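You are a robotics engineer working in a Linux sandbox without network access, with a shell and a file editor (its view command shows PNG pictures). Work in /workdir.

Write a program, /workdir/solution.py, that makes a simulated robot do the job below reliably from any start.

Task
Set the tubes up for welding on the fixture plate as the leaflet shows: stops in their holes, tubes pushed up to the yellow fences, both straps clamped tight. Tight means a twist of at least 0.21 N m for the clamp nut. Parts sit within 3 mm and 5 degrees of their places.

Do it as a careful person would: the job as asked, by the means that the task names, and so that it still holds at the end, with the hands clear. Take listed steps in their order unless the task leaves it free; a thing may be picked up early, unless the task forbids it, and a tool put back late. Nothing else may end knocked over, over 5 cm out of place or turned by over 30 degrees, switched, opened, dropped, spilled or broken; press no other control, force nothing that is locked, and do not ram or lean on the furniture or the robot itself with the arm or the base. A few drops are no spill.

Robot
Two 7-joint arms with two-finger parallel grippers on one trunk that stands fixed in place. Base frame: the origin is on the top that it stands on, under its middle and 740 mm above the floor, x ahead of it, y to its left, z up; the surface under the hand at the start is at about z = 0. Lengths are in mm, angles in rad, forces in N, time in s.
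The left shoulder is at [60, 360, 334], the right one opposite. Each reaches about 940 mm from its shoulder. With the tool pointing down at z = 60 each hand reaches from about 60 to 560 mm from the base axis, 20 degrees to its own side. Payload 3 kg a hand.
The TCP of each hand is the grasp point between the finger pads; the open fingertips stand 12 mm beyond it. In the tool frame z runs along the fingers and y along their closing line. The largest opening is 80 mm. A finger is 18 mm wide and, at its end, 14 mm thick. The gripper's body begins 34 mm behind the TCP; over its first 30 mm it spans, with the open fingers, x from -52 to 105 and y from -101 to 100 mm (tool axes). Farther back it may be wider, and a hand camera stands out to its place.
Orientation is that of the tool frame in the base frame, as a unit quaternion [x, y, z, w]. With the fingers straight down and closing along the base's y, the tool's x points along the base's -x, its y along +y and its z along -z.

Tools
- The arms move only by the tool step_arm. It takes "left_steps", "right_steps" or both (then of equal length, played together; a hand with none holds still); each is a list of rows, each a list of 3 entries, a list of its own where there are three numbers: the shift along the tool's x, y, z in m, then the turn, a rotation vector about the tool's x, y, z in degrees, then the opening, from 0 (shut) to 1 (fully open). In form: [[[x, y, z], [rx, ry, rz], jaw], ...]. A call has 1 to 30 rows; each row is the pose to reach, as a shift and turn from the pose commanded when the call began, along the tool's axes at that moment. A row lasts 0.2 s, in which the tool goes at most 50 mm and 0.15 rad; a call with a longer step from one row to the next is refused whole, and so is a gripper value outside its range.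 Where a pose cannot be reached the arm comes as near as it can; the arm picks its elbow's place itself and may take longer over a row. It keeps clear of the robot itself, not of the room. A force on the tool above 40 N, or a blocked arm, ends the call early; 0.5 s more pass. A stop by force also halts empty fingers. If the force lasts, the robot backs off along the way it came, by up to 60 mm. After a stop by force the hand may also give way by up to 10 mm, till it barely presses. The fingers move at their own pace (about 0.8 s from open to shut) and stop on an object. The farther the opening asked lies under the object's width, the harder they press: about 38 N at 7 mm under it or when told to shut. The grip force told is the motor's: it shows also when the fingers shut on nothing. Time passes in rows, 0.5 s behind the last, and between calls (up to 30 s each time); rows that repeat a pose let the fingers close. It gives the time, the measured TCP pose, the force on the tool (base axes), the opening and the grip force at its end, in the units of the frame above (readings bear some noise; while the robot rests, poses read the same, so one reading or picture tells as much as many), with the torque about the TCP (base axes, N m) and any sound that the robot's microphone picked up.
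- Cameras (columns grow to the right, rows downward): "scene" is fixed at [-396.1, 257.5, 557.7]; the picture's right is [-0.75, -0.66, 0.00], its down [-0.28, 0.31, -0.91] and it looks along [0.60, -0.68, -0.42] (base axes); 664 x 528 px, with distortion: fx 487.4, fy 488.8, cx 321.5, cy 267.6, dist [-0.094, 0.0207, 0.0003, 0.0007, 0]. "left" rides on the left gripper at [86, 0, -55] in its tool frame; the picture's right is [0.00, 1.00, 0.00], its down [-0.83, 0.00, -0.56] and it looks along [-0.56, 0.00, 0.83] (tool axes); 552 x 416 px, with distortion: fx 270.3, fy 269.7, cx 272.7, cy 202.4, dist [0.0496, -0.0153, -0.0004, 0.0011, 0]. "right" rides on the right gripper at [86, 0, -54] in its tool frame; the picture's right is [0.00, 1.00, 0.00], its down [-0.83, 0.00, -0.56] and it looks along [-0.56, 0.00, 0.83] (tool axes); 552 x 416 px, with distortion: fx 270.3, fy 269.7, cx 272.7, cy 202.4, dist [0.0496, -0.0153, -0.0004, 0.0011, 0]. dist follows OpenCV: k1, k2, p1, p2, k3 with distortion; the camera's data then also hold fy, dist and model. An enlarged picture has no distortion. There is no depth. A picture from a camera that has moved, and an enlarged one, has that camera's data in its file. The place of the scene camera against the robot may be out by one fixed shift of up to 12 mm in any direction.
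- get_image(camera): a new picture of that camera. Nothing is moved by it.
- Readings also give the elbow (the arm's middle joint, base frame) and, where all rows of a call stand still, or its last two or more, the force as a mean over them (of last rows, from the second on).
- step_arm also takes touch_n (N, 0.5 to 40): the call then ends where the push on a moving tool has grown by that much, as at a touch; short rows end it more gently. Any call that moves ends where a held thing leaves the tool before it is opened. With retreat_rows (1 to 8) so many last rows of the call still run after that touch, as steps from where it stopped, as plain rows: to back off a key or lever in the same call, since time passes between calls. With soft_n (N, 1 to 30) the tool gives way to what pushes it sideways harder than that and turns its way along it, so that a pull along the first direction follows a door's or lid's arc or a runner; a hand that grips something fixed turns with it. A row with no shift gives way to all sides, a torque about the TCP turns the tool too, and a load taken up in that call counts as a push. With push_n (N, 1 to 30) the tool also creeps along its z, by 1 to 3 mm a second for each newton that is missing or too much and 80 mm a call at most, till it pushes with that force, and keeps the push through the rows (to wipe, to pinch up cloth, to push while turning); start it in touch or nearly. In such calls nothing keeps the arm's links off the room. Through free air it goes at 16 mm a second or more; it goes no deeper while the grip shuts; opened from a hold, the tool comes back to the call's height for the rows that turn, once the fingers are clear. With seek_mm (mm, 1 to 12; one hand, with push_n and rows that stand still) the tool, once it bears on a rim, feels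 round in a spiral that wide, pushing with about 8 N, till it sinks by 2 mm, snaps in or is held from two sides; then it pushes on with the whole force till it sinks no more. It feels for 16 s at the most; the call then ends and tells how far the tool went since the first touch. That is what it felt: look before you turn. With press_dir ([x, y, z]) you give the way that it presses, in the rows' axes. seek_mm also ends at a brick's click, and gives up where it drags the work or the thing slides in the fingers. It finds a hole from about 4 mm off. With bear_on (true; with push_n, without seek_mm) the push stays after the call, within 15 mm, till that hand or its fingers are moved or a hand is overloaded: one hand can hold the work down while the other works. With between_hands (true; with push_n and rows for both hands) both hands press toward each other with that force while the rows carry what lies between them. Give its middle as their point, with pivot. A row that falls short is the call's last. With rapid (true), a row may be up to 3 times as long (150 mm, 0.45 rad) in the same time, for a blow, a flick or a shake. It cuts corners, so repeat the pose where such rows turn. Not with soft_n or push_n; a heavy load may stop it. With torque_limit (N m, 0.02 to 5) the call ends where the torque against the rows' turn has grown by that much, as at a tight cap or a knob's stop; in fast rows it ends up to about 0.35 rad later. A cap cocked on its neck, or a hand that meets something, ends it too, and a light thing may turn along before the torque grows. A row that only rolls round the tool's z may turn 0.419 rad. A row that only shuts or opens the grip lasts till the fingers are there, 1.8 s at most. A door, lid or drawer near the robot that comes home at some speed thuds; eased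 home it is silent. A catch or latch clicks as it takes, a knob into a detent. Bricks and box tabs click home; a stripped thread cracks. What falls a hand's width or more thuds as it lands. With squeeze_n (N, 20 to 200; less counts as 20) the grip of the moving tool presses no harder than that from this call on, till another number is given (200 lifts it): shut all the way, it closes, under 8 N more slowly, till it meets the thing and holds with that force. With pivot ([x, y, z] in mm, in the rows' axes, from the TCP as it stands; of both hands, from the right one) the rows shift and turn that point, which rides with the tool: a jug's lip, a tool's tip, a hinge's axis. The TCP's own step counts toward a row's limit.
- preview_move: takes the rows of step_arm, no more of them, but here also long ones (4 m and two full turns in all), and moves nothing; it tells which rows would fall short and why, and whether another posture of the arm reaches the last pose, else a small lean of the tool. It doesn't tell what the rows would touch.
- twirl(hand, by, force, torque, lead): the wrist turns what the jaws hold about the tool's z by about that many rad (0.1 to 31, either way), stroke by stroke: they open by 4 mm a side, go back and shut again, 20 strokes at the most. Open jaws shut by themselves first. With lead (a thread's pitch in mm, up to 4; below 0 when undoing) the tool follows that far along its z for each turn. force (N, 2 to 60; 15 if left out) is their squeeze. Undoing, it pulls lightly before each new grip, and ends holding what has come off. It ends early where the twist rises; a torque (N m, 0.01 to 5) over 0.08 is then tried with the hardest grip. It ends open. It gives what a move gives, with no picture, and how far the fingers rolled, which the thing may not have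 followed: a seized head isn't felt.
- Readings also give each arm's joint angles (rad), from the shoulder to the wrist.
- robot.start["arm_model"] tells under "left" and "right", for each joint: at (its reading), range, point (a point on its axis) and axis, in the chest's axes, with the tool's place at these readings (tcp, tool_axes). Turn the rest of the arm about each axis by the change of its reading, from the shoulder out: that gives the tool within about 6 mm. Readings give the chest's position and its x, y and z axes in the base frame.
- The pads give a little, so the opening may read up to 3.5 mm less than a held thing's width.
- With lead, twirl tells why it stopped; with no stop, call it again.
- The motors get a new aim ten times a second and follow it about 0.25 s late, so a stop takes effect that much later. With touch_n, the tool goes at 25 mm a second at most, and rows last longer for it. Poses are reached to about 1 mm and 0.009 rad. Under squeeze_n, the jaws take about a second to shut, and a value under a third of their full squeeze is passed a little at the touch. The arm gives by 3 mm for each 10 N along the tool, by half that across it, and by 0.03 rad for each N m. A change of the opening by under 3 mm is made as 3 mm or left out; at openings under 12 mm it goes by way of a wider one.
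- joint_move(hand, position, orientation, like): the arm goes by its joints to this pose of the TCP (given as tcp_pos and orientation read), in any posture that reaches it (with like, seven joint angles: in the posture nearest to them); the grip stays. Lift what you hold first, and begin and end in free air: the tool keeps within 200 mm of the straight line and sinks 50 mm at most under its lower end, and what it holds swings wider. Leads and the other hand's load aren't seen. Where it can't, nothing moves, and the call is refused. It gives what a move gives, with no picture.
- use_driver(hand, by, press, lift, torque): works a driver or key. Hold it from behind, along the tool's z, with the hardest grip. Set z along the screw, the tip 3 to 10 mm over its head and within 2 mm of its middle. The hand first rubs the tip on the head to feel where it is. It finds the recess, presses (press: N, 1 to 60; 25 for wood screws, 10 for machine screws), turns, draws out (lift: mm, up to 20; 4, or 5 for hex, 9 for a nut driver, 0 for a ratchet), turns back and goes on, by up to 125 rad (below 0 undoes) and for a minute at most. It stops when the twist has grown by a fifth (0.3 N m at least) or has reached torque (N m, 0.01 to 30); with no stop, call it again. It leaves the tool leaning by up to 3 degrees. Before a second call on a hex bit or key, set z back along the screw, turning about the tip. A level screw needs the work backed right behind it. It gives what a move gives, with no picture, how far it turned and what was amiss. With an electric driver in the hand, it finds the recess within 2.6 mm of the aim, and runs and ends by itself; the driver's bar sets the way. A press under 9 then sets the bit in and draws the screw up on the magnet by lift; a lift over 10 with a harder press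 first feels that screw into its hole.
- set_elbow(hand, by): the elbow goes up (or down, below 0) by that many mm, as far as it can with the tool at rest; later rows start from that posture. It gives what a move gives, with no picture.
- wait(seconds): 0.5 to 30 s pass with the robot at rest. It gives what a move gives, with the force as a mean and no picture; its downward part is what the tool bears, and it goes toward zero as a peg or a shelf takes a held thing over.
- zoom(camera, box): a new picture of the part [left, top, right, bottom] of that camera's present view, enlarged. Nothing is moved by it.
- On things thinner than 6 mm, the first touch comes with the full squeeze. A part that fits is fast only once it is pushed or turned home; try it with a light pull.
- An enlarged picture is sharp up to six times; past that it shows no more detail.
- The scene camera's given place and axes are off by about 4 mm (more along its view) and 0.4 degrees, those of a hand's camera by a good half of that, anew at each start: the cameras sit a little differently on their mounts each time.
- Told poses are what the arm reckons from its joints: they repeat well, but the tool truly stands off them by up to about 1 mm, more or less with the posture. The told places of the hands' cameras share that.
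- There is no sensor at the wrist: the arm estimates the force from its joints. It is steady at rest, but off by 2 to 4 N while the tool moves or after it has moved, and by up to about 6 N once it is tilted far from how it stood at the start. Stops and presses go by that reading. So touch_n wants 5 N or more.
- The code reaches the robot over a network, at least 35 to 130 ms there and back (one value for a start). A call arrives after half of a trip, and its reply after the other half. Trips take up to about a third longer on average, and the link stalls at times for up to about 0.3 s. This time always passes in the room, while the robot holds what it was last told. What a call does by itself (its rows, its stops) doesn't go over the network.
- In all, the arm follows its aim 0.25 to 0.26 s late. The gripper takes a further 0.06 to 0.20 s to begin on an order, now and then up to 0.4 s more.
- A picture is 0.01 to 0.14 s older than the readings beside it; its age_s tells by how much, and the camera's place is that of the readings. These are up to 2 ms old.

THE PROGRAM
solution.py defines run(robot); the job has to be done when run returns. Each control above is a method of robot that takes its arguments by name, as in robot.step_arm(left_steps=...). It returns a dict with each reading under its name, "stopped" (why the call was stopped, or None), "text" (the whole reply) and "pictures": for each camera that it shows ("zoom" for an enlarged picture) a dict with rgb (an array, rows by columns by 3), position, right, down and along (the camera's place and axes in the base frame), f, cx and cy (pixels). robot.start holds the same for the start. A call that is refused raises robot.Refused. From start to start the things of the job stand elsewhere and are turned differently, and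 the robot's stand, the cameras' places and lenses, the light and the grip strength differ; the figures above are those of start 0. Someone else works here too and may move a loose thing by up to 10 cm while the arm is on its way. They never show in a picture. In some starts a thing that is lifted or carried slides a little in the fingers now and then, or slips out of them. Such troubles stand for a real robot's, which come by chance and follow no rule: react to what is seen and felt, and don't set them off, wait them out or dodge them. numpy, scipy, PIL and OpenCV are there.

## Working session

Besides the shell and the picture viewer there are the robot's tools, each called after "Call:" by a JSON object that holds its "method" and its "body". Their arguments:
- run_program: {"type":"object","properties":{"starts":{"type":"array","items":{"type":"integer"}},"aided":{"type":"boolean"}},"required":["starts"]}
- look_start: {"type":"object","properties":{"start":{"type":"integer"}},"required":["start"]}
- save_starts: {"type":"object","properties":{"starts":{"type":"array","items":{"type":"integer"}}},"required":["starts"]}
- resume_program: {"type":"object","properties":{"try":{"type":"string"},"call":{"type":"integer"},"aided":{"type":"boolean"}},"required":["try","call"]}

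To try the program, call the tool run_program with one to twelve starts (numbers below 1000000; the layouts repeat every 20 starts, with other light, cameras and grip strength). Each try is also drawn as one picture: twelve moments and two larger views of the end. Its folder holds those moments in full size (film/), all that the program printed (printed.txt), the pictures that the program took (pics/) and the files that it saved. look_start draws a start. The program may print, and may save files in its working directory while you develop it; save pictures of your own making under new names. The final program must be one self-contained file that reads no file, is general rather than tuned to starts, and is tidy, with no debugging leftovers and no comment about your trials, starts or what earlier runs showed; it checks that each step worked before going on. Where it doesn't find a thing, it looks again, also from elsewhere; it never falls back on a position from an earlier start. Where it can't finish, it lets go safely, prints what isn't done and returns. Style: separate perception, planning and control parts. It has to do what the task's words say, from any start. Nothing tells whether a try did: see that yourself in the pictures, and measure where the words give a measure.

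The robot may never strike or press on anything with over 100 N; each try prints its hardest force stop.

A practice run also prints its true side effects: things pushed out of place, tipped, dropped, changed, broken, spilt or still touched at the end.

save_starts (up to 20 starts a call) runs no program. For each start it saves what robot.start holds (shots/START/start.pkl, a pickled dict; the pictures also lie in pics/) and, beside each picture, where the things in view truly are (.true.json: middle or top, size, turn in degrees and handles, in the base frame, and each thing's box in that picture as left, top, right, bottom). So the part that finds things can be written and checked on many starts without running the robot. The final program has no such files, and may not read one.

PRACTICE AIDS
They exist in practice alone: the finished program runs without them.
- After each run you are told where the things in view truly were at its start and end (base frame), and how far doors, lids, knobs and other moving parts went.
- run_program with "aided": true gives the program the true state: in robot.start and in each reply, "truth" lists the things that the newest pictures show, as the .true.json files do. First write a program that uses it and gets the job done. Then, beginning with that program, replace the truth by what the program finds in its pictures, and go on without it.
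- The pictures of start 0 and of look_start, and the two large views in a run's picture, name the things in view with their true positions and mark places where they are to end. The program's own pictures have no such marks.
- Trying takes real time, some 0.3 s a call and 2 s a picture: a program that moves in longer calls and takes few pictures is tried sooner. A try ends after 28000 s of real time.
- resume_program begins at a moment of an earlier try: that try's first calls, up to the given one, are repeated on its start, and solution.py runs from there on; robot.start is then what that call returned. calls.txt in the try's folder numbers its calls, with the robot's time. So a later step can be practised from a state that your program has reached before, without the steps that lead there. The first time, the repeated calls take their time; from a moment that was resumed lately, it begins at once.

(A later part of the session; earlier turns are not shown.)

```bash
cd /workdir && cat src/00_head.py src/10_geometry.py src/20_things.py
```

```text
"""Sets an end panel up for tack welding on the fixture plate, as the leaflet shows.

Parts: geometry, perception, planning, control and the job itself.
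Lengths are in mm, angles in rad and forces in N unless a name says otherwise.
"""
import itertools
from dataclasses import dataclass, field, replace
from functools import lru_cache

import cv2
import numpy as np
from scipy.optimize import least_squares
from scipy.sparse.csgraph import dijkstra
from scipy.spatial.transform import Rotation


# ======================================================================================
# Geometry
# ======================================================================================

UP = np.array([0.0, 0.0, 1.0])


class Trouble(Exception):
    """A step did not work out; the caller may try it another way."""


class Misfit(Trouble):
    """A plan does not fit, though all things are where they are known to be."""


def first(results):
    """The first result that is something, or None."""
    return next(filter(None, results), None)


def unit(v):
    v = np.asarray(v, float)
    return v / np.linalg.norm(v, axis=-1, keepdims=True)


def turn_about(axis, angle):
    """Rotation matrices about coordinate axis 0, 1 or 2; angle may be an array."""
    angle = np.asarray(angle, float)
    i, j = (axis + 1) % 3, (axis + 2) % 3
    m = np.zeros(angle.shape + (3, 3))
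    m[..., axis, axis] = 1.0
    m[..., i, i] = m[..., j, j] = np.cos(angle)
    m[..., j, i] = np.sin(angle)
    m[..., i, j] = -m[..., j, i]
    return m


def rot_y(angle):
    return turn_about(1, angle)


def rot_z(angle):
    return turn_about(2, angle)


def wrap(angle, period=2 * np.pi):
    return (angle + period / 2) % period - period / 2


class Pose:
    """A rigid placement: rotation matrix R and position p."""

    def __init__(self, p=(0.0, 0.0, 0.0), R=None):
        self.p = np.array(p, float)
        self.R = np.eye(3) if R is None else np.array(R, float)

    def __matmul__(self, other):
        return Pose(self.p + self.R @ other.p, self.R @ other.R)

    def __call__(self, points):
        return np.asarray(points, float) @ self.R.T + self.p

    def inverse(self):
        return Pose(-self.R.T @ self.p, self.R.T)

    def shifted(self, shift):
        return Pose(self.p + shift, self.R)

    def nudged(self, twist):
        """Moved by a shift and a rotation vector, both along its own axes."""
        return self @ Pose(twist[:3], Rotation.from_rotvec(twist[3:]).as_matrix())

    def twist_to(self, other):
        step = self.inverse() @ other
        return np.r_[step.p, Rotation.from_matrix(step.R).as_rotvec()]

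    @property
    def yaw(self):
        return float(np.arctan2(self.R[1, 0], self.R[0, 0]))


def tool_axes(yaw, pitch=0.0):
    """Fingers down. The hand camera faces along yaw; a positive pitch lifts its side."""
    return rot_z(yaw) @ np.diag([-1.0, 1.0, -1.0]) @ rot_y(pitch)


def corner_distance(a, b):
    """From the signed distances to two faces that meet at a right angle."""
    return np.sqrt(np.maximum(a, 0) ** 2 + np.maximum(b, 0) ** 2) + np.minimum(np.maximum(a, b), 0)


@dataclass(eq=False)
class Solid:
    """A box whose upright edges are rounded; fully rounded, it is a cylinder."""
    pose: Pose
    half: tuple
    rounding: float = 0.0

    def distance(self, points):
        d = np.abs((points - self.pose.p) @ self.pose.R) - self.half
        flat = corner_distance(d[..., 0] + self.rounding, d[..., 1] + self.rounding)
        return corner_distance(flat - self.rounding, d[..., 2])

    def bounds(self):
        reach = np.abs(self.pose.R) @ self.half
        return self.pose.p - reach, self.pose.p + reach


def block(x, y, z, frame=None):
    """The solid between the given limits along the axes of a frame."""
    limits = np.array([x, y, z], float)
    return Solid((frame or Pose()) @ Pose(limits.mean(1)), tuple(np.ptp(limits, axis=1) / 2))


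def post(x, y, radius, z, frame=None):
    centre = Pose((x, y, (z[0] + z[1]) / 2))
    return Solid((frame or Pose()) @ centre, (radius, radius, (z[1] - z[0]) / 2), radius)


def box_surface(x, y, z, spacing):
    """Points on the faces of a box."""
    lines = [np.linspace(a, b, int(np.ceil(abs(b - a) / spacing)) + 1) for a, b in (x, y, z)]
    points = np.stack(np.meshgrid(*lines, indexing="ij"), -1).reshape(-1, 3)
    on_face = (points == points.min(0)) | (points == points.max(0))
    return points[on_face.any(1)]


def beads(start, end, radius, count):
    """A row of balls as rows of x, y, z, radius."""
    return np.c_[np.linspace(start, end, count), np.full(count, radius)]


def as_balls(points, radius=0.0):
    return np.c_[points, np.full(len(points), radius)]


# ======================================================================================
# The things of the job, and the set-up that the leaflet shows
# ======================================================================================

@dataclass(frozen=True)
class Kind:
    """A sort of part. Its frame is in the middle of its body, x along a bar, z up."""
    name: str
    size: tuple
    colour: str
    count: int
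    is_round: bool = False
    bore: float = 0.0

    @property
    def width(self):
        return self.size[1]

    @property
    def half(self):
        return np.array(self.size) / 2

    @property
    def turns(self):
        """Turns about its z that leave it looking the same."""
        return [Pose(R=r) for r in rot_z(np.arange(0, 6.28, np.pi / (12 if self.is_round else 1)))]


STOP = Kind("stop", (24, 24, 23), "blue", 6, is_round=True)
LONG_TUBE = Kind("long tube", (275, 25, 25), "steel", 2)
SHORT_TUBE = Kind("short tube", (124, 25, 25), "steel", 3)
STRAP = Kind("strap", (170, 22, 12), "red", 2, bore=9.5)
NUT = Kind("nut", (30, 30, 12), "brass", 2, is_round=True, bore=8.6)
KINDS = (STOP, LONG_TUBE, SHORT_TUBE, STRAP, NUT)
PIN_RADIUS, PIN_LENGTH = 7.7, 11.5
STOP_PROFILES = ([(11.7, -11.5), (11.7, 8.5), (10, 11.5)], [(7.3, -23), (7.3, -11.5)])
THREAD_LEAD = 1.25
THREAD_RUN = 7.7         # that a nut goes down from where it meets the thread
NUT_PROFILE = [(14.8, -2), (14.8, 5.3), (14.2, 6)]       # of its knurled disc, above a hub

# The plate's frame is on its top, in the hole next to the corner of the fences.
PLATE_HEIGHT = 20.0
HOLE_PITCH = 50.0
FENCE = 38.0
STUDS = [(-50.0, 0.0), (-50.0, -150.0)]
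STUD_HEIGHT = 48.0
HOLES = np.array([(x, y, 0.0) for x in -HOLE_PITCH * np.arange(4)
                  for y in -HOLE_PITCH * np.arange(6) if (x, y) not in STUDS])
ACROSS = rot_z(np.pi / 2)
STOP_SEATS = [Pose((x, y, 11.5)) for x, y in
              ((-150, 0), (-150, -200), (-50, -50), (-50, -100), (-50, -200), (-50, -250))]
FAR_TUBE_SEAT = Pose((25.5, -99.5, 12.5), ACROSS)
NEAR_TUBE_SEAT = Pose((-123.5, -99.5, 12.5), ACROSS)
SHORT_TUBE_SEATS = [Pose((-49, y, 12.5)) for y in (25.5, -75, -225)]
STRAP_SEATS = [Pose((x, y, 31)) for x, y in STUDS]
NUT_SEATS = [Pose((x, y, 43)) for x, y in STUDS]
BACKED_UP = NEAR_TUBE_SEAT.shifted((-1.6, 0, 0))         # while the short tubes go in
SEATS = {STOP: STOP_SEATS, LONG_TUBE: [FAR_TUBE_SEAT, NEAR_TUBE_SEAT],
         SHORT_TUBE: SHORT_TUBE_SEATS, STRAP: STRAP_SEATS, NUT: NUT_SEATS}

LEAFLET_WIDTH, LEAFLET_LENGTH, LEAFLET_DEPTH, LEAFLET_LEAN = 420.0, 306.0, 193.0, np.radians(30)
BLOCK_HALF, BLOCK_HEIGHT = (48.0, 75.0), 18.0


@dataclass(eq=False)
class Part:
    kind: Kind
    pose: Pose
    seat: Pose = None        # its place on the fixture, once it is there
    done: set = field(default_factory=set)       # the steps that it has been through there

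    def __str__(self):
        return f"the {self.kind.name} at ({self.pose.p[0]:.0f}, {self.pose.p[1]:.0f})"

    @property
    def is_upright(self):
        return self.pose.R[2, 2] > 0.9

    @property
    def is_lying(self):
        """Whether it is a stop on its side."""
        return self.kind is STOP and abs(self.pose.R[2, 2]) < 0.5

    @property
    def heading(self):
        """Of its length."""
        if self.kind.is_round:
            return np.arctan2(*self.pose.R[1::-1, 2]) if self.is_lying else 0.0
        return self.pose.yaw

    @property
    def ends(self):
        return self.pose(np.outer((1, -1), self.kind.half * (1, 0, 0)))

    @property
    def bottom(self):
        return min(solid.bounds()[0][2] for solid in self.solids)

    @property
    def top(self):
        return max(solid.bounds()[1][2] for solid in self.solids)

    def turned(self, axes):
        """The same part with other axes, resting on the same level."""
        other = Part(self.kind, Pose(self.pose.p, axes))
        return Part(self.kind, other.pose.shifted((self.bottom - other.bottom) * UP))

    @property
    def solids(self):
        half = self.kind.half
        body = Solid(self.pose, tuple(half), half[0] if self.kind.is_round else 0.0)
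        if self.kind is not STOP:
            return [body]
        return [body, post(0, 0, PIN_RADIUS, (-half[2] - PIN_LENGTH, -half[2]), self.pose)]

    @property
    def balls(self):
        """Its shape as balls, for checks against solids."""
        x, y, z = self.kind.half
        if self.kind.is_round:
            local = beads((0, 0, 0), (0, 0, -z if self.kind is STOP else 0), x + 1, 2)
        else:
            local = as_balls(box_surface((-x, x), (-y, y), (-z, z), 13))
        return np.c_[self.pose(local[:, :3]), local[:, 3]]


def span(kind, grip):
    """A part's size between the jaws; a stop may be held end on."""
    return kind.size[2] + PIN_LENGTH if abs(grip.R[2, 1]) > 0.7 else kind.width


def resting_height(kind):
    """Of a part's middle above what it stands on."""
    return kind.half[2] + (PIN_LENGTH if kind is STOP else 0)


def lying_axes(heading):
    """A stop on its side, its top end toward the heading."""
    return rot_z(heading) @ rot_y(np.pi / 2)


def fixture_solids(plate):
    outer = FENCE + 20
    return ([block((-178, 60), (-278, 60), (-PLATE_HEIGHT, 0), plate),
             block((FENCE, outer), (-260, outer), (0, 20), plate),
             block((-159, outer), (FENCE, outer), (0, 20), plate)]
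            + [post(x, y, 4, (0, STUD_HEIGHT), plate) for x, y in STUDS]
            + [post(x, y, 6, (20, 21.5), plate) for x, y in
               ((48, 48), (48, -100), (48, -250), (-50, 48), (-150, 48))])


def leaflet_solids(foot, width=LEAFLET_WIDTH):
    """The leaning sheet and its stand; foot is the middle of its lower edge, x into it."""
    across = (-width / 2, width / 2)
    return [block((0, 130), across, (0, LEAFLET_LENGTH), foot @ Pose(R=rot_y(LEAFLET_LEAN))),
            block((0, LEAFLET_DEPTH), across, (0, 4), foot)]


def block_solid(middle):
    return block((-BLOCK_HALF[0], BLOCK_HALF[0]), (-BLOCK_HALF[1], BLOCK_HALF[1]),
                 (0, BLOCK_HEIGHT), middle)


ROBOT_BASES = [s for y in (-360, 360) for s in (
    post(60, y, 76, (0, 330)), block((-100, 65), (y - 98, y + 98), (0, 140)))] + [
    post(0, 0, 30, (0, 1500)), post(0, 0, 56, (0, 75)), block((-130, 80), (-40, 40), (70, 110))]
TABLE = block((-2000, 2000), (-2000, 2000), (-100, 0))


@dataclass
class Scene:
    """What is known of the bench."""
    plate: Pose = None
    furniture: list = field(default_factory=list)
    clutter: list = field(default_factory=list)
    parts: list = field(default_factory=list)
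    bench: tuple = None      # least and greatest x and y of the bench top
    bare: np.ndarray = None  # points of it round which nothing lies

    @property
    def floor(self):
        """The level of the bench top, as the hand camera has it."""
        return self.plate.p[2] - PLATE_HEIGHT

    def solids(self, without=None):
        return ([TABLE] + self.furniture + self.clutter
                + [s for part in self.parts if part is not without for s in part.solids])

    def loose(self, kind=None):
        return [part for part in self.parts if kind in (None, part.kind) and part.seat is None]

    def movable(self):
        """The parts that may be taken out of the way; under a strap or nut all stay in place."""
        straps = list(filter(None, map(self.seated, STRAP_SEATS)))
        free = [strap for strap in straps if not self.nut_over(strap)]
        return self.loose() + free if straps else self.parts

    def nut_over(self, part):
        """A nut that holds a strap or a long tube down, or None."""
        return first(self.seated(seat) for seat, under in zip(NUT_SEATS, STRAP_SEATS)
                     if part.seat in (under, *SEATS[LONG_TUBE]))

    def barring(self, kind, seat):
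        """The parts that have to come off again before one goes back into its seat."""
        if kind in (STRAP, NUT) or any(map(self.seated, NUT_SEATS)):
            return []
        tubes = [other for other in SHORT_TUBE_SEATS
                 if kind is LONG_TUBE or np.linalg.norm(other.p - seat.p) < 30]
        return list(filter(None, map(self.seated, STRAP_SEATS + tubes + [seat])))

    @property
    def is_complete(self):
        return all(sum(part.kind is kind for part in self.parts) == kind.count for kind in KINDS)

    def without(self, parts):
        return replace(self, parts=[part for part in self.parts if part not in parts])

    def seated(self, seat):
        return first(part for part in self.parts if part.seat is seat)

    def reopen(self, part):
        """The steps for a part, and the pushes for the long tubes, are to be taken again."""
        for other in filter(None, (part, *map(self.seated, SEATS[LONG_TUBE]))):
            other.done.clear()

    def unseat(self, part):
        """A part counts as loose again, unless a nut holds it down."""
        self.reopen(part)
        if not self.nut_over(part):
            part.seat = None

    def is_on_plate(self, part):
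        return fixture_solids(self.plate)[0].distance(part.pose.p * (1, 1, 0) + 10 * UP) < 0

    def is_sunk(self, part):
        """Whether a part would reach into the plate where that has no hole."""
        foot = self.plate.inverse()(part.pose(-resting_height(part.kind) * UP))
        return (self.is_on_plate(part) and part.bottom < self.plate.p[2] - 6
                and np.linalg.norm((HOLES - foot)[:, :2], axis=1).min() > 4)

    def off_seat(self, part, seat):
        """How far a part lies from a seat along and across it, and by how much it is turned."""
        place = self.plate @ seat
        along, across, _ = np.abs(place.inverse()(part.pose.p))
        turn = 0.0 if part.kind.is_round else abs(wrap(part.pose.yaw - place.yaw, np.pi))
        return along, across, turn

    def gaps_at_stops(self, tube):
        """How far the near tube has to go back at each of its two stops."""
        (x0, y0, _), (x1, y1, _) = self.plate.inverse()(tube.ends)
        return np.array([x0 + (x1 - x0) * (seat.p[1] - y0) / (y1 - y0) - BACKED_UP.p[0]
                         for seat in STOP_SEATS[:2]])
```

```bash
cd /workdir && sed -n 1,330p src/50_handling.py
```

```text
# ======================================================================================
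# Planning: grips, and the hand's ways to them
# ======================================================================================

PAD_MIDDLE = 3.0         # beyond the TCP
LEAST_ROOM = 1.2
EASY_ROOM = 6.0
CRAMPED = 5.0            # the cost from which a stroke is likely to knock something
DRAG_OPENING = 40.0
DRAG_LENGTHS = (15, 25, 37, 50, 65, 80, 100, 120, 150)
DRAG_PITCHES = (0, 15, -15, -22, 30, -30, -38, 42)
BENCH_FRICTION = 0.7     # at the most
LAG = 5.0                # by which a dragged or swept part may stay behind
STRAP_LEVER = 62.0       # from its stud to where a strap is pushed round
STEEPEST = np.cos(np.radians(67))
RIGHTING = ((-36, -5), (-33, -7), (-40, -5), (56, 5), (53, 7), (61, 5))      # slant, offset
PLAYS = (16.0, 10.0, 6.0)                        # by which the jaws may be wider than a part
EXITS = ((55, 0), (32, 30), (40, 0), (9, 48))    # first up, then back along the fingers
TUCK = ((-3.4, 19.5, 4), (0.5, 19.5, 4), (0.7, 19, 0), (0, 17, 0))      # along, height, slant


@dataclass
class Grip:
    tool: Pose               # in the part's frame
    cost: float


@dataclass
class Station:
    """A working pose of the tool, and the straight way to it from a hovering pose."""
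    way: list
    opening: float
    postures: np.ndarray     # at the hovering pose
    costs: np.ndarray        # of each posture
    label: object = None

    @property
    def cost(self):
        return self.costs.min()

    @property
    def tool(self):
        return self.way[-1]

    def moved(self, motion):
        return [motion @ pose for pose in self.way]


@dataclass
class Transfer:
    part: Part
    grip: Grip
    pick: Station
    place: Station

    @property
    def cost(self):
        return self.grip.cost + self.pick.cost + self.place.cost


@dataclass
class Stroke:
    """A part is pushed or dragged; the way is hover, start, end and the way back up."""
    part: Part
    station: Station
    target: Pose
    is_drag: bool = False

    @property
    def cost(self):
        return self.station.cost


@dataclass
class Raking:
    """A round part is swept out with the end of a tube, which is picked up for that."""
    rake: Transfer
    stroke: Stroke

    @property
    def part(self):
        return self.stroke.part


def cheapest(plans):
    return min(filter(None, plans), key=lambda plan: plan.cost, default=None)


def pad_pose(point, yaw, pitch):
    """The tool pose that has the middle of the pads at the point."""
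    return Pose(point, tool_axes(yaw, pitch)) @ Pose((0, 0, -PAD_MIDDLE))


def lowest_tip(pitch):
    """How far the fingertips reach below the middle of the pads."""
    return 9 * (np.cos(pitch) + abs(np.sin(pitch)))


def tip_pose(point, yaw, pitch):
    """The tool pose that has the lower edge of the fingertips, or their flat end, at the point."""
    return Pose(point, tool_axes(yaw, pitch)) @ Pose((9 * np.sign(pitch), 0, -FINGER_REACH))


NUT_GRIP = Pose((0, 0, 11.5), tool_axes(0))      # so high that the fingertips clear the strap
RAKE_SLANT = np.radians(30)
RAKE_GRIP = Grip(pad_pose((18, 0, lowest_tip(RAKE_SLANT) - 4.5), 0, RAKE_SLANT), 0.0)
RAKE_TIP = LONG_TUBE.half * (-1, 0, -1)


def stop_grips(roughly):
    """From above, at a slant that stands a lying stop up, from the side, and end on."""
    for degrees, (rise, cost) in itertools.product((0, 15, -15, 28, -25, -32, 40, 48),
                                                   ((3, 0), (7, 0.8), (10, 2))):
        yield Grip(pad_pose((0, 0, rise), 0, np.radians(degrees)), cost + abs(degrees) / 25)
    for (degrees, aside), rise in itertools.product(RIGHTING, (7, 10)):
        yield Grip(pad_pose((aside, 0, rise), 0, np.radians(degrees)), rise / 3)
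    spots = ((3, 0), (3, -4), (7, 0)) if roughly else [(3, 0)]
    for degrees, (rise, along) in itertools.product((90, -90, 70, -70, 110, -110, 135), spots):
        yield Grip(pad_pose((np.sign(degrees) * rise, 0, along), 0, np.radians(degrees)),
                   1 + abs(abs(degrees) - 90) / 25 + (rise - along) / 3)
    if roughly:
        end_on = Pose((0, 0, -PIN_LENGTH / 2), turn_about(0, np.pi / 2))
        for yaw, aside, degrees in itertools.product((0, np.pi), (0, 4, -4), (0, 30)):
            yield Grip(end_on @ pad_pose((aside, 0, 3), yaw, np.radians(degrees)),
                       4 + abs(aside) / 4 + degrees / 25)


def nut_grips(roughly):
    pitches = np.radians((0, 18, -18, 35, 50) if roughly else [0])
    for gap, pitch in itertools.product((2, 4), pitches):
        yield Grip(pad_pose((0, 0, lowest_tip(pitch) + gap - NUT.half[2]), 0, pitch),
                   gap / 2 - 1 + 3 * abs(pitch))


def bar_grips(kind):
    depths = ((10, 0),) if kind is STRAP else ((17, 0), (12, 0.8), (8, 2))
    farthest = 40 if kind is LONG_TUBE else 36
    for (depth, cost), offset, degrees in itertools.product(
            depths, (-farthest, -24, -12, 0, 12, 24, farthest), (0, 15, -15, 30)):
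        pitch = np.radians(degrees)
        end_unseen = kind is SHORT_TUBE and offset + kind.half[0] > CAMERA_PLACE[0] - 6
        yield Grip(pad_pose((offset, 0, kind.half[2] - depth + lowest_tip(pitch)), 0, pitch),
                   cost + (offset / 20) ** 2 + abs(degrees) / 12 + end_unseen)


@lru_cache(None)
def grips_of(kind, roughly=False):
    """The ways to hold a part, the best first; more will do if it is only to be set aside."""
    grips = (stop_grips(roughly) if kind is STOP else nut_grips(roughly) if kind is NUT
             else bar_grips(kind))
    palm, solids = as_balls(PALM_POINTS), Part(kind, Pose()).solids
    return sorted((grip for grip in grips if load_clearance([grip.tool], palm, solids)[0] > 5),
                  key=lambda grip: grip.cost)


def is_steep(tool):
    return -tool.R[2, 2] > STEEPEST and abs(tool.R[2, 1]) < 0.2


def between(poses, spacing):
    """Poses along the straight lines through the given ones."""
    out = [poses[0]]
    for a, b in zip(poses, poses[1:]):
        twist = a.twist_to(b)
        count = int(np.linalg.norm(twist[:3]) / spacing) + 1
        out += [a.nudged(twist * (k + 1) / count) for k in range(count)]
    return out


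def load_clearance(tools, load, solids):
    return clearance(carried(load, np.array([t.p for t in tools]),
                             np.array([t.R for t in tools])), solids)


def ways_to(tool, opening, solids, load, rise=0.0):
    """Free ways from a hovering pose to the tool pose; what is held comes down the last bit."""
    for up, back in EXITS:
        above = tool.shifted(max(up, rise) * UP)
        way = [above @ Pose((0, 0, -back)), above, tool] if back else [above, tool]
        path = between(way, 7)
        room = hand_clearance(path, opening, solids)
        if room[0] < 10 or room.min() < LEAST_ROOM:
            continue
        if hand_clearance(path, opening, ROBOT_SOLIDS).min() < 0:
            continue
        if len(load):
            room = load_clearance(between(way[:-1], 7), load, solids + ROBOT_SOLIDS[1:])
            if room[0] < 4 or room.min() < 2:
                continue
        yield way


def pushed(bar, line, spot):
    """Where a bar ends that is pushed up to a line, squarely or at one spot near an end."""
    near, far = sorted(line.inverse()(bar.ends), key=lambda end: abs(end[0] - (spot or 0)))
    along = (near[0] + far[0]) / 2
    pivot = far + 0.2 * (near - far)
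    slope = 0.0 if spot is None else pivot[1] / (pivot[0] - spot)
    return line @ Pose((along, slope * (along - (spot or 0)), 0), rot_z(slope))


def tipping(bar, spot, way):
    """By how much a spot on a bar's top is too far ahead to draw it that way without a roll."""
    across, (_, width, height) = bar.pose.R[:, 1], bar.kind.size
    lead = np.sign(way @ across) * (spot - bar.pose.p) @ across
    return max(lead + BENCH_FRICTION * height * abs(way @ across) - width / 2, 0)


def tucking(tool, held, plate):
    """Tool poses on the way down to the given one, with a short tube in the fingers.

    Its far end goes in first and is put against the far tube; then the near end follows.
    """
    edge = Pose(tool(held.pose.p), plate.R) @ Pose(SHORT_TUBE.half * (1, 0, -1))
    on_plate = edge.shifted((plate.p[2] - edge.p[2]) * UP)
    return [on_plate @ Pose((along, 0, height), rot_y(np.radians(degrees))) @ edge.inverse() @ tool
            for along, height, degrees in TUCK]


def posture_costs(joints, room):
    return 0.6 * awkwardness(joints) + 2.0 * (1 - np.minimum(room, 30) / 30) ** 2


class Planner:
    """Finds grips and ways for the jobs of the hand among the things of a scene."""

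    def __init__(self, scene, failed=()):
        self.scene = scene
        self.failed = list(failed)   # tool poses that did not work out

    def doubt(self, tool):
        return sum(4.0 for other in self.failed if np.linalg.norm(other.p - tool.p) < 12
                   and np.trace(other.R.T @ tool.R) > 2.9)

    def station(self, options, width, solids, load=NO_LOAD, rise=0.0, worst=np.inf):
        """The best of the options (tool pose, cost, label) for jaws round a part that wide."""
        options = [o for o in options if is_steep(o[0])]
        if options:
            outside = hand_clearance([o[0] for o in options], width + PLAYS[-1], ROBOT_SOLIDS)
            options = [o for o, room in zip(options, outside) if room >= 0]
        ranked = []
        for narrowness, play in enumerate(PLAYS):
            if not options:
                break
            tools = [o[0] for o in options]
            room = hand_clearance(tools, width + play, solids)
            beside = hand_clearance([t.shifted(4.5 * UP) for t in tools], width + play, solids)
            for (tool, cost, label), a, b in zip(options, room, beside):
                if a >= LEAST_ROOM:
                    cost += 0.4 * narrowness + 0.6 * max(EASY_ROOM - b, 0) + self.doubt(tool)
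                    ranked.append((cost, tool, width + play, label))
            options = [o for o, b in zip(options, beside) if b < EASY_ROOM]
        best, tried = None, set()
        for cost, tool, opening, label in sorted(ranked, key=lambda r: r[0]):
            if cost >= (min(best.cost - 0.3, worst) if best else worst):
                break
            if id(tool) in tried or not len(postures_along([tool], solids)[0]):
                tried.add(id(tool))
                continue
            for detour, way in enumerate(ways_to(tool, opening, solids, load, rise)):
                tried.add(id(tool))
                joints, room = postures_along(between(way, 30), solids + ROBOT_SOLIDS)
                if len(joints):
                    costs = cost + 0.2 * detour + posture_costs(joints, room)
                    if best is None or costs.min() < best.cost:
                        best = Station(way, opening, joints, costs, label)
                    break
        return best if best and best.cost < worst else None

    def picking(self, part, grip, worst=np.inf, askew=False):
        """Jaws that come askew to a lying stop turn it as they shut."""
        load = Part(part.kind, grip.inverse()).balls
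        poses = [(Pose(part.pose.p, rot_z(angle) @ part.pose.R), 5 * abs(angle))
                 for angle in ((0.2, -0.2, 0.4, -0.4) if askew else [0])]
        options = [(pose @ turn @ grip, cost, None)
                   for pose, cost in poses for turn in part.kind.turns]
        return self.station(options, span(part.kind, grip) + 8 * askew, self.scene.solids(part),
                            load, 0.0, worst)

    def placing(self, part, grip, targets, worst=np.inf):
        """Targets are pairs of a pose for the part and its cost; the label is the pose taken."""
        load = Part(part.kind, grip.inverse()).balls
        options = [(target @ turn @ grip, cost, target @ turn)
                   for target, cost in targets for turn in part.kind.turns]
        return self.station(options, span(part.kind, grip), self.scene.solids(part),
                            load, 30.0, worst)

    def transfer(self, parts, targets, roughly=False, askew=False):
        """The best way to bring one of the parts to one of the targets in a single grip."""
        best = None
        for grip in grips_of(parts[0].kind, roughly):
            worst = best.cost - 0.3 - grip.cost if best else np.inf
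            if worst <= 0:
                break
            picks = [(part, self.picking(part, grip.tool, worst, askew)) for part in parts]
            picks = [(part, pick) for part, pick in picks if pick]
            if picks:
                part, pick = min(picks, key=lambda pair: pair[1].cost)
                place = self.placing(part, grip.tool, targets, worst - pick.cost)
                if place:
                    best = Transfer(part, grip, pick, place)
        return best

    def turning(self, nut):
        """The station at a nut's seat from which the hand can roll the farthest."""
        solids, found = self.scene.solids(nut), []
        for turn in NUT.turns[::2]:
            tool = self.scene.plate @ nut.seat @ turn @ NUT_GRIP
            station = self.station([(tool, 0.0, None)], NUT.width, solids, rise=30)
            if station:
                few, way = np.argsort(station.costs)[:4], between(station.way, 30)
                joints = station.postures[few]
                for last, tool in zip(way, way[1:]):
                    joints = follow(joints, last, tool)
                spans = [np.ptp(roll_range(q, station.opening, self.scene.furniture))
                         for q in joints]
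                found.append(replace(station, postures=station.postures[few],
                                     costs=station.costs[few] + 6 / np.clip(spans, 0.1, 3.3)))
        return min(found, key=lambda station: station.cost, default=None)

    def viewing(self, point, distance, yaws, pitches, solids):
        """The best station from which the camera looks at a point; early options are preferred."""
        best = None
        for (i, yaw), (j, pitch) in itertools.product(enumerate(yaws), enumerate(pitches)):
            cost = 0.7 * i + 0.5 * j
            if best and cost >= best.cost:
                continue
            axes = tool_axes(np.radians(yaw), np.radians(pitch))
```

```bash
cd /workdir && sed -n 331,613p src/50_handling.py
```

```text
            look = axes @ CAMERA_ALONG
            tool = Pose(point - distance * look - axes @ CAMERA_PLACE, axes)
            if hand_clearance([tool], FULL_OPENING, solids + ROBOT_SOLIDS)[0] < 25:
                continue
            joints, room = postures_along([tool], solids + ROBOT_SOLIDS)
            costs = cost + posture_costs(joints, room)
            if len(joints) and (best is None or costs.min() < best.cost):
                best = Station([tool], FULL_OPENING, joints, costs)
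        return best

    def stroking(self, part, target, options, opening, load=NO_LOAD):
        """The best of the options (tool pose at the start, cost) to move a part in a line."""
        motion = target.p - part.pose.p
        others = self.scene.solids(part)
        parts = [solid for other in self.scene.parts if other is not part for solid in other.solids]
        best = None
        for start, cost in sorted(options, key=lambda option: option[1]):
            if best and cost > best.cost - 0.3:
                break
            end = start.shifted(motion)
            if (hand_clearance([start, end], opening, others).min() < 2
                    or hand_clearance([start, end], opening, ROBOT_SOLIDS).min() < 0
                    or hand_clearance([start.shifted(2 * UP)], opening, part.solids)[0] < 1.5):
                continue
            for up, back in EXITS[:2]:
                before, after, away = start.shifted(up * UP), end.shifted(up * UP), Pose(-back * UP)
                way = [before @ away, before, start, end, after, after @ away]
                path = between(way, 7)
                room = hand_clearance(path, opening, others).min()
                if len(load):
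                    room = min(room, load_clearance(path, load, others + ROBOT_BASES).min(),
                               load_clearance(path, load, parts).min() - EASY_ROOM)
                if room < 2 or hand_clearance(path, opening, ROBOT_SOLIDS).min() < 0:
                    continue
                joints, free = postures_along(between(way, 30), others + ROBOT_SOLIDS)
                costs = (cost + 0.6 * max(EASY_ROOM - room, 0) + self.doubt(start)
                         + posture_costs(joints, free))
                if len(joints) and (best is None or costs.min() < best.cost):
                    best = Station(way, opening, joints, costs)
                break
        return best and Stroke(part, best, target)

    def shoving(self, part, axis, travel, spots=None, opening=0.0):
        """The fingers push a bar along its axis 0 or 1; early spots on its face are preferred."""
        half, sign = part.kind.half, np.sign(travel)
        if spots is None:
            spots = half[0] * np.array([0, .18, -.18, .36, -.36, .55, -.55]) if axis else (0, 3, -3)
        way, across = sign * part.pose.R[:, axis], part.pose.R[:, 1 - axis]
        heading, options = np.arctan2(way[1], way[0]), []
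        tips = finger_points(opening)
        for quarter, degrees, height in itertools.product(
                range(0, 4, 2 if opening else 1), (0, 15, -15, 30, -30, 45, 55),
                range(7, part.kind.size[2] - 4, 7)):
            axes = tool_axes(heading + quarter * np.pi / 2, np.radians(degrees))
            points = tips @ axes.T
            lowest = points[:, 2].min()
            front = (points[points[:, 2] < lowest + 2 * half[2] - height] @ way).max()
            for (rank, spot), gap in itertools.product(enumerate(spots), (9, 4)):
                p = (part.pose.p + spot * across - (half[axis] + front + gap) * way
                     + (height - half[2] - lowest) * UP)
                cost = 0.3 * rank + abs(degrees) / 20 + (height > 7) * 0.4 + (gap < 9) * 1.0
                options.append((Pose(p, axes), cost, gap))
        best = cheapest(self.stroking(part, part.pose.shifted((abs(travel) + gap) * way),
                                      [o[:2] for o in options if o[2] == gap], opening)
                        for gap in (9, 4))
        return best and replace(best, target=part.pose.shifted(abs(travel) * way))

    def backing(self, tube):
        """A push that brings the near tube toward its stops, but not against either of them.

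        Spread fingers push in its middle; where one end is well ahead, shut ones push the other.
        """
        gaps, plate = self.scene.gaps_at_stops(tube), self.scene.plate
        slope = (gaps[0] - gaps[1]) / (STOP_SEATS[0].p[1] - STOP_SEATS[1].p[1])
        is_even = gaps.min() > 0.2 * np.ptp(gaps) + 0.2
        pushes = [(0, 66), (20, 66), (-20, 66), (0, 36)] if is_even else []
        pushes += [(np.copysign(spot, slope), 0) for spot in (118, 125)]
        planner = Planner(self.scene.without([tube]), self.failed)
        for spot, opening in pushes:
            gap = gaps.mean() + slope * spot + abs(slope) * (opening / 2 + FINGER_THICKNESS)
            travel = gap - (0.0 if opening else 0.1 * max(gaps.min(), 0))
            square = Part(LONG_TUBE, plate @ BACKED_UP.shifted((gap, 0, 0)))
            stroke = travel > 0.2 and planner.shoving(square, 1, travel, [spot], opening)
            if stroke:
                target = pushed(tube, stroke.target, None if opening else spot)
                return Stroke(tube, stroke.station, target)
        return None

    def squaring(self, strap):
        """A push near an end that turns a strap about its stud, toward its place."""
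        turn = np.clip(wrap(self.scene.plate.yaw - strap.pose.yaw, np.pi), -0.35, 0.35)
        target = Pose(strap.pose.p, rot_z(strap.pose.yaw + turn))
        planner, strokes = Planner(self.scene.without([strap]), self.failed), []
        for side in (1, -1):
            travel = side * (STRAP_LEVER + FINGER_THICKNESS) * np.tan(turn)
            square = Part(STRAP, target @ Pose((0, -travel, 0)))
            strokes.append(planner.shoving(square, 1, travel, [side * STRAP_LEVER]))
        stroke = cheapest(strokes)
        return stroke and Stroke(strap, stroke.station, target)

    def can_pick(self, part, easily=True):
        """Whether one of the best grips fits with room to spare, or else any grip at all."""
        kind, solids = part.kind, self.scene.solids(part)
        play, room, worst, few = (PLAYS[1], EASY_ROOM, 4, 8) if easily else (PLAYS[2], 2.5, 9, None)
        grips = [(grip.tool, [t for t in (part.pose @ turn @ grip.tool for turn in kind.turns)
                              if is_steep(t) and t.R[2, 2] < -0.8])
                 for grip in grips_of(kind, not easily)]
        for grip, tools in [pair for pair in grips if pair[1]][:few]:
            raised = [tool.shifted(4.5 * UP) for tool in tools]
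            if (hand_clearance(raised, span(kind, grip) + play, solids).max() >= room
                    and self.picking(part, grip, worst)):
                return True
        return False

    def can_seat(self, kind, seat):
        return any(self.placing(Part(kind, seat), grip.tool, [(self.scene.plate @ seat, 0.0)])
                   for grip in grips_of(kind))

    def escapes(self, part, lengths, ways, easily=True):
        """Straight, free moves that end where the part can be picked, as ways and lengths."""
        others = self.scene.solids(part)[1:] + ROBOT_BASES
        least = np.minimum(clearances(part.balls[None], others)[0] - 0.5, 8.0 if easily else 3.0)
        planner = Planner(self.scene.without([part]))
        for length, way in itertools.product(lengths, ways):
            swept = part.balls + np.linspace(0, length, 8)[1:, None, None] * np.r_[way, 0]
            ends = [Part(part.kind, part.pose.shifted(way * far)) for far in (length - LAG, length)]
            if ((clearances(swept, others) >= least).all() and ends[1].pose.p[0] > 30
                    and self.scene.is_on_plate(part) == self.scene.is_on_plate(ends[1])
                    and all(planner.can_pick(end, easily) for end in ends)):
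                yield way, length

    def drawing(self, part, shift):
        """The fingertips press on a part's top and draw it along; on a bar they are spread."""
        is_round, middle = part.kind.is_round, part.pose.p
        top = Pose((*middle[:2], part.top), rot_z(part.heading))
        if is_round:
            spots = [(0, 0), (4, 0), (-4, 0), (0, 4), (0, -4)]
        else:
            alongs = (0, 60, -60, 85, -85) if part.seat is NEAR_TUBE_SEAT else (0, 15)
            spots = itertools.product(alongs, range(-6, 7, 2))
        options = []
        for turn, (x, y), pitch in itertools.product(part.kind.turns[::1 + is_round], spots,
                                                     np.radians(DRAG_PITCHES)):
            tool = top @ turn @ tip_pose((x, y, 0), np.pi / 2, pitch)
            spot = top(turn((x, y, 0)))
            risk = 0.0 if is_round or not pitch else tipping(part, spot, unit(shift))
            options.append((tool, 3 * abs(pitch) + abs(x) / 30 + abs(y) / 6 + risk / 2))
        stroke = self.stroking(part, part.pose.shifted(shift), options,
                               0.0 if is_round else DRAG_OPENING)
        return stroke and replace(stroke, is_drag=True)

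    def closing_up(self, bar, travel):
        """Moves a bar sideways up to something firm; by its top if it is cramped behind it."""
        stroke = self.shoving(bar, 1, travel)
        if stroke and stroke.cost < CRAMPED:
            return stroke
        return self.drawing(bar, (travel + np.copysign(LAG, travel)) * bar.pose.R[:, 1])

    def dragging(self, part):
        """Draws a part to where it can be gripped; a stop only on its side, and lengthwise."""
        degrees = (90, -90, 60, -60, 120, -120, 30, -30, 150, -150, 0, 180)
        if part.kind is STOP:
            degrees = (0, 180, 20, -20, 160, -160) if part.is_lying else ()
        ways = rot_z(part.heading + np.radians(degrees))[..., 0]
        return first(self.drawing(part, way * length)
                     for easily in ((True, False) if part.kind.is_round else [True])
                     for way, length in self.escapes(part, DRAG_LENGTHS, ways, easily))

    def sweeping(self, part):
        """A stroke with the low end of a held tube, for a round part out of the hand's reach."""
        grip = RAKE_GRIP.tool
        load, tip = Part(LONG_TUBE, grip.inverse()).balls, grip.inverse()(RAKE_TIP)
        ways = [way for way in circle(24) if way[0] > -0.1 or part.pose.p[0] > 300]
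        for way, length in self.escapes(part, (45, 70, 95, 120, 150), ways):
            options = []
            for side, overlap, skew, degrees, gap in itertools.product(
                    (1, -1), range(-8, 21, 4), (0, 12, -12), (0, 5, -5, -10), (8, 4)):
                face = rot_z(np.radians(skew)) @ way
                yaw = np.arctan2(face[1], face[0]) - side * np.pi / 2
                axes = tool_axes(yaw, np.radians(degrees))
                behind = ((part.pose.p - part.balls[:, :3]) @ face).max() + part.kind.half[0]
                point = (part.pose.p - (behind + gap + LONG_TUBE.half[1]) * face
                         + overlap * side * np.cross(UP, face))
                tool = Pose((*point[:2], part.bottom + 4) - axes @ tip, axes)
                if load_clearance([tool], load, self.scene.solids() + ROBOT_BASES)[0] > 2:
                    cost = abs(overlap - 8) / 3 + abs(skew) / 12 + abs(degrees) / 10 + (gap < 8)
                    options.append((tool, cost))
            target = part.pose.shifted(way * (length + 8))
            stroke = self.stroking(part, target, options, LONG_TUBE.width, load)
            if stroke:
                return stroke
        return None

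    def raking(self, part):
        """The sweep with a long tube, which is then put back where it lay."""
        for tube in self.scene.loose(LONG_TUBE):
            pick = self.picking(tube, RAKE_GRIP.tool)
            if pick:
                put_back = replace(pick, label=pick.tool @ RAKE_GRIP.tool.inverse())
                stroke = self.sweeping(part)
                return stroke and Raking(Transfer(tube, RAKE_GRIP, pick, put_back), stroke)
        return None

    def toppling(self, strap):
        """A rising push that lays a strap flat which stands on its edge."""
        length, width, thickness = STRAP.size
        axes = rot_z(strap.pose.yaw)
        standing = Part(replace(STRAP, size=(length, thickness, width)), Pose(strap.pose.p, axes))
        planner, options = Planner(self.scene.without([strap]), self.failed), []
        for side in (1, -1):
            fallen = strap.turned(axes).pose.shifted(side * (width + thickness) / 2 * axes[:, 1])
            room = clearance(Part(STRAP, fallen).balls[None], planner.scene.solids()[1:])[0]
            stroke = planner.shoving(standing, 1, side * 15)
            if stroke:
                stroke.station.way[3] = stroke.station.way[3].shifted(18 * UP)
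                options.append((stroke.cost - min(room, 20) / 5,
                                Stroke(strap, stroke.station, fallen)))
        return min(options, key=lambda option: option[0])[1] if options else None

    def free_places(self, part, count=6):
        """Poses on the bare bench at which a part can be set down, with their costs."""
        kind, solids = part.kind, self.scene.solids(part)[1:] + ROBOT_SOLIDS
        turns = [rot_z(0), ACROSS] if not kind.is_round else [np.eye(3)]
        lift = (self.scene.floor + resting_height(kind)) * UP
        poses = [Pose(p + lift, turn) for p in self.scene.bare for turn in turns]
        balls = np.array([Part(kind, pose).balls for pose in poses])
        room = np.minimum(clearance(balls, solids), balls[..., 0].min(1))
        headroom = clearance(np.array([[(*pose.p[:2], 160, 90)] for pose in poses]), solids)
        middle = self.scene.plate((-50, -110, 0))
        costs = (np.array([np.linalg.norm(pose.p - middle) for pose in poses]) / 200
                 + (FAR - room) / 15 + (FAR - headroom) / 40)
        chosen = []
        for k in np.argsort(costs):
            if len(chosen) < count and room[k] > 25 and headroom[k] > 20 and all(
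                    np.linalg.norm(poses[k].p - poses[j].p) > 45 for j in chosen):
                chosen.append(k)
        return [(poses[k], costs[k] - costs[chosen[0]]) for k in chosen]

    def lying_places(self, part):
        """Free places for a stop on its side, turned so that it can be stood up from there."""
        planner = Planner(self.scene.without([part]))
        lowered = (STOP.half[0] - resting_height(STOP)) * UP
        grips = [pad_pose((aside, 0, 7), 0, np.radians(degrees))
                 for degrees, aside in RIGHTING[::3]]
        places = [(Pose(pose.p + lowered, lying_axes(heading)), cost)
                  for pose, cost in self.free_places(part, 4)
                  for heading in np.arange(8) * np.pi / 4]
        return [(pose, cost) for pose, cost in places
                if any(planner.picking(Part(STOP, pose), grip, 5.0) for grip in grips)]

    def resting_places(self, part):
        """Lists of free places for a part; a stop is rather stood up than laid down."""
        yield self.free_places(part)
        if part.kind is STOP:
            yield self.lying_places(part)

    def freeing(self, part, depth=2):
        """The next errand that helps a part out into the open."""
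        if part.kind is STRAP and not part.is_upright:
            return self.toppling(part)
        transfer = first(self.transfer([part], places, True, askew)
                         for askew in sorted({False, part.is_lying})
                         for places in self.resting_places(part))
        if transfer or not depth:
            return transfer
        near = sorted((other for other in self.scene.movable() if other is not part),
                      key=lambda other: other.solids[0].distance(part.balls[:, :3]).min()
                      + 20 * (other.seat is not None))
        removals = [few for count in range(4) for few in itertools.combinations(near[:3], count)]
        removals.append(near[:5])
        for last_resort, removed in itertools.product(range(1 + part.kind.is_round), removals):
            trial = Planner(self.scene.without(removed), self.failed)
            if last_resort:
                errand = (not self.scene.is_on_plate(part) and trial.raking(part)
                          or removed and trial.can_pick(part, easily=False) or trial.dragging(part))
            else:
                errand = (removed and trial.can_pick(part)
                          or not part.kind.is_round and trial.dragging(part))
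            if errand and removed:
                errand = first(self.freeing(other, depth - 1) for other in removed)
            if errand:
                return errand
        return None
```

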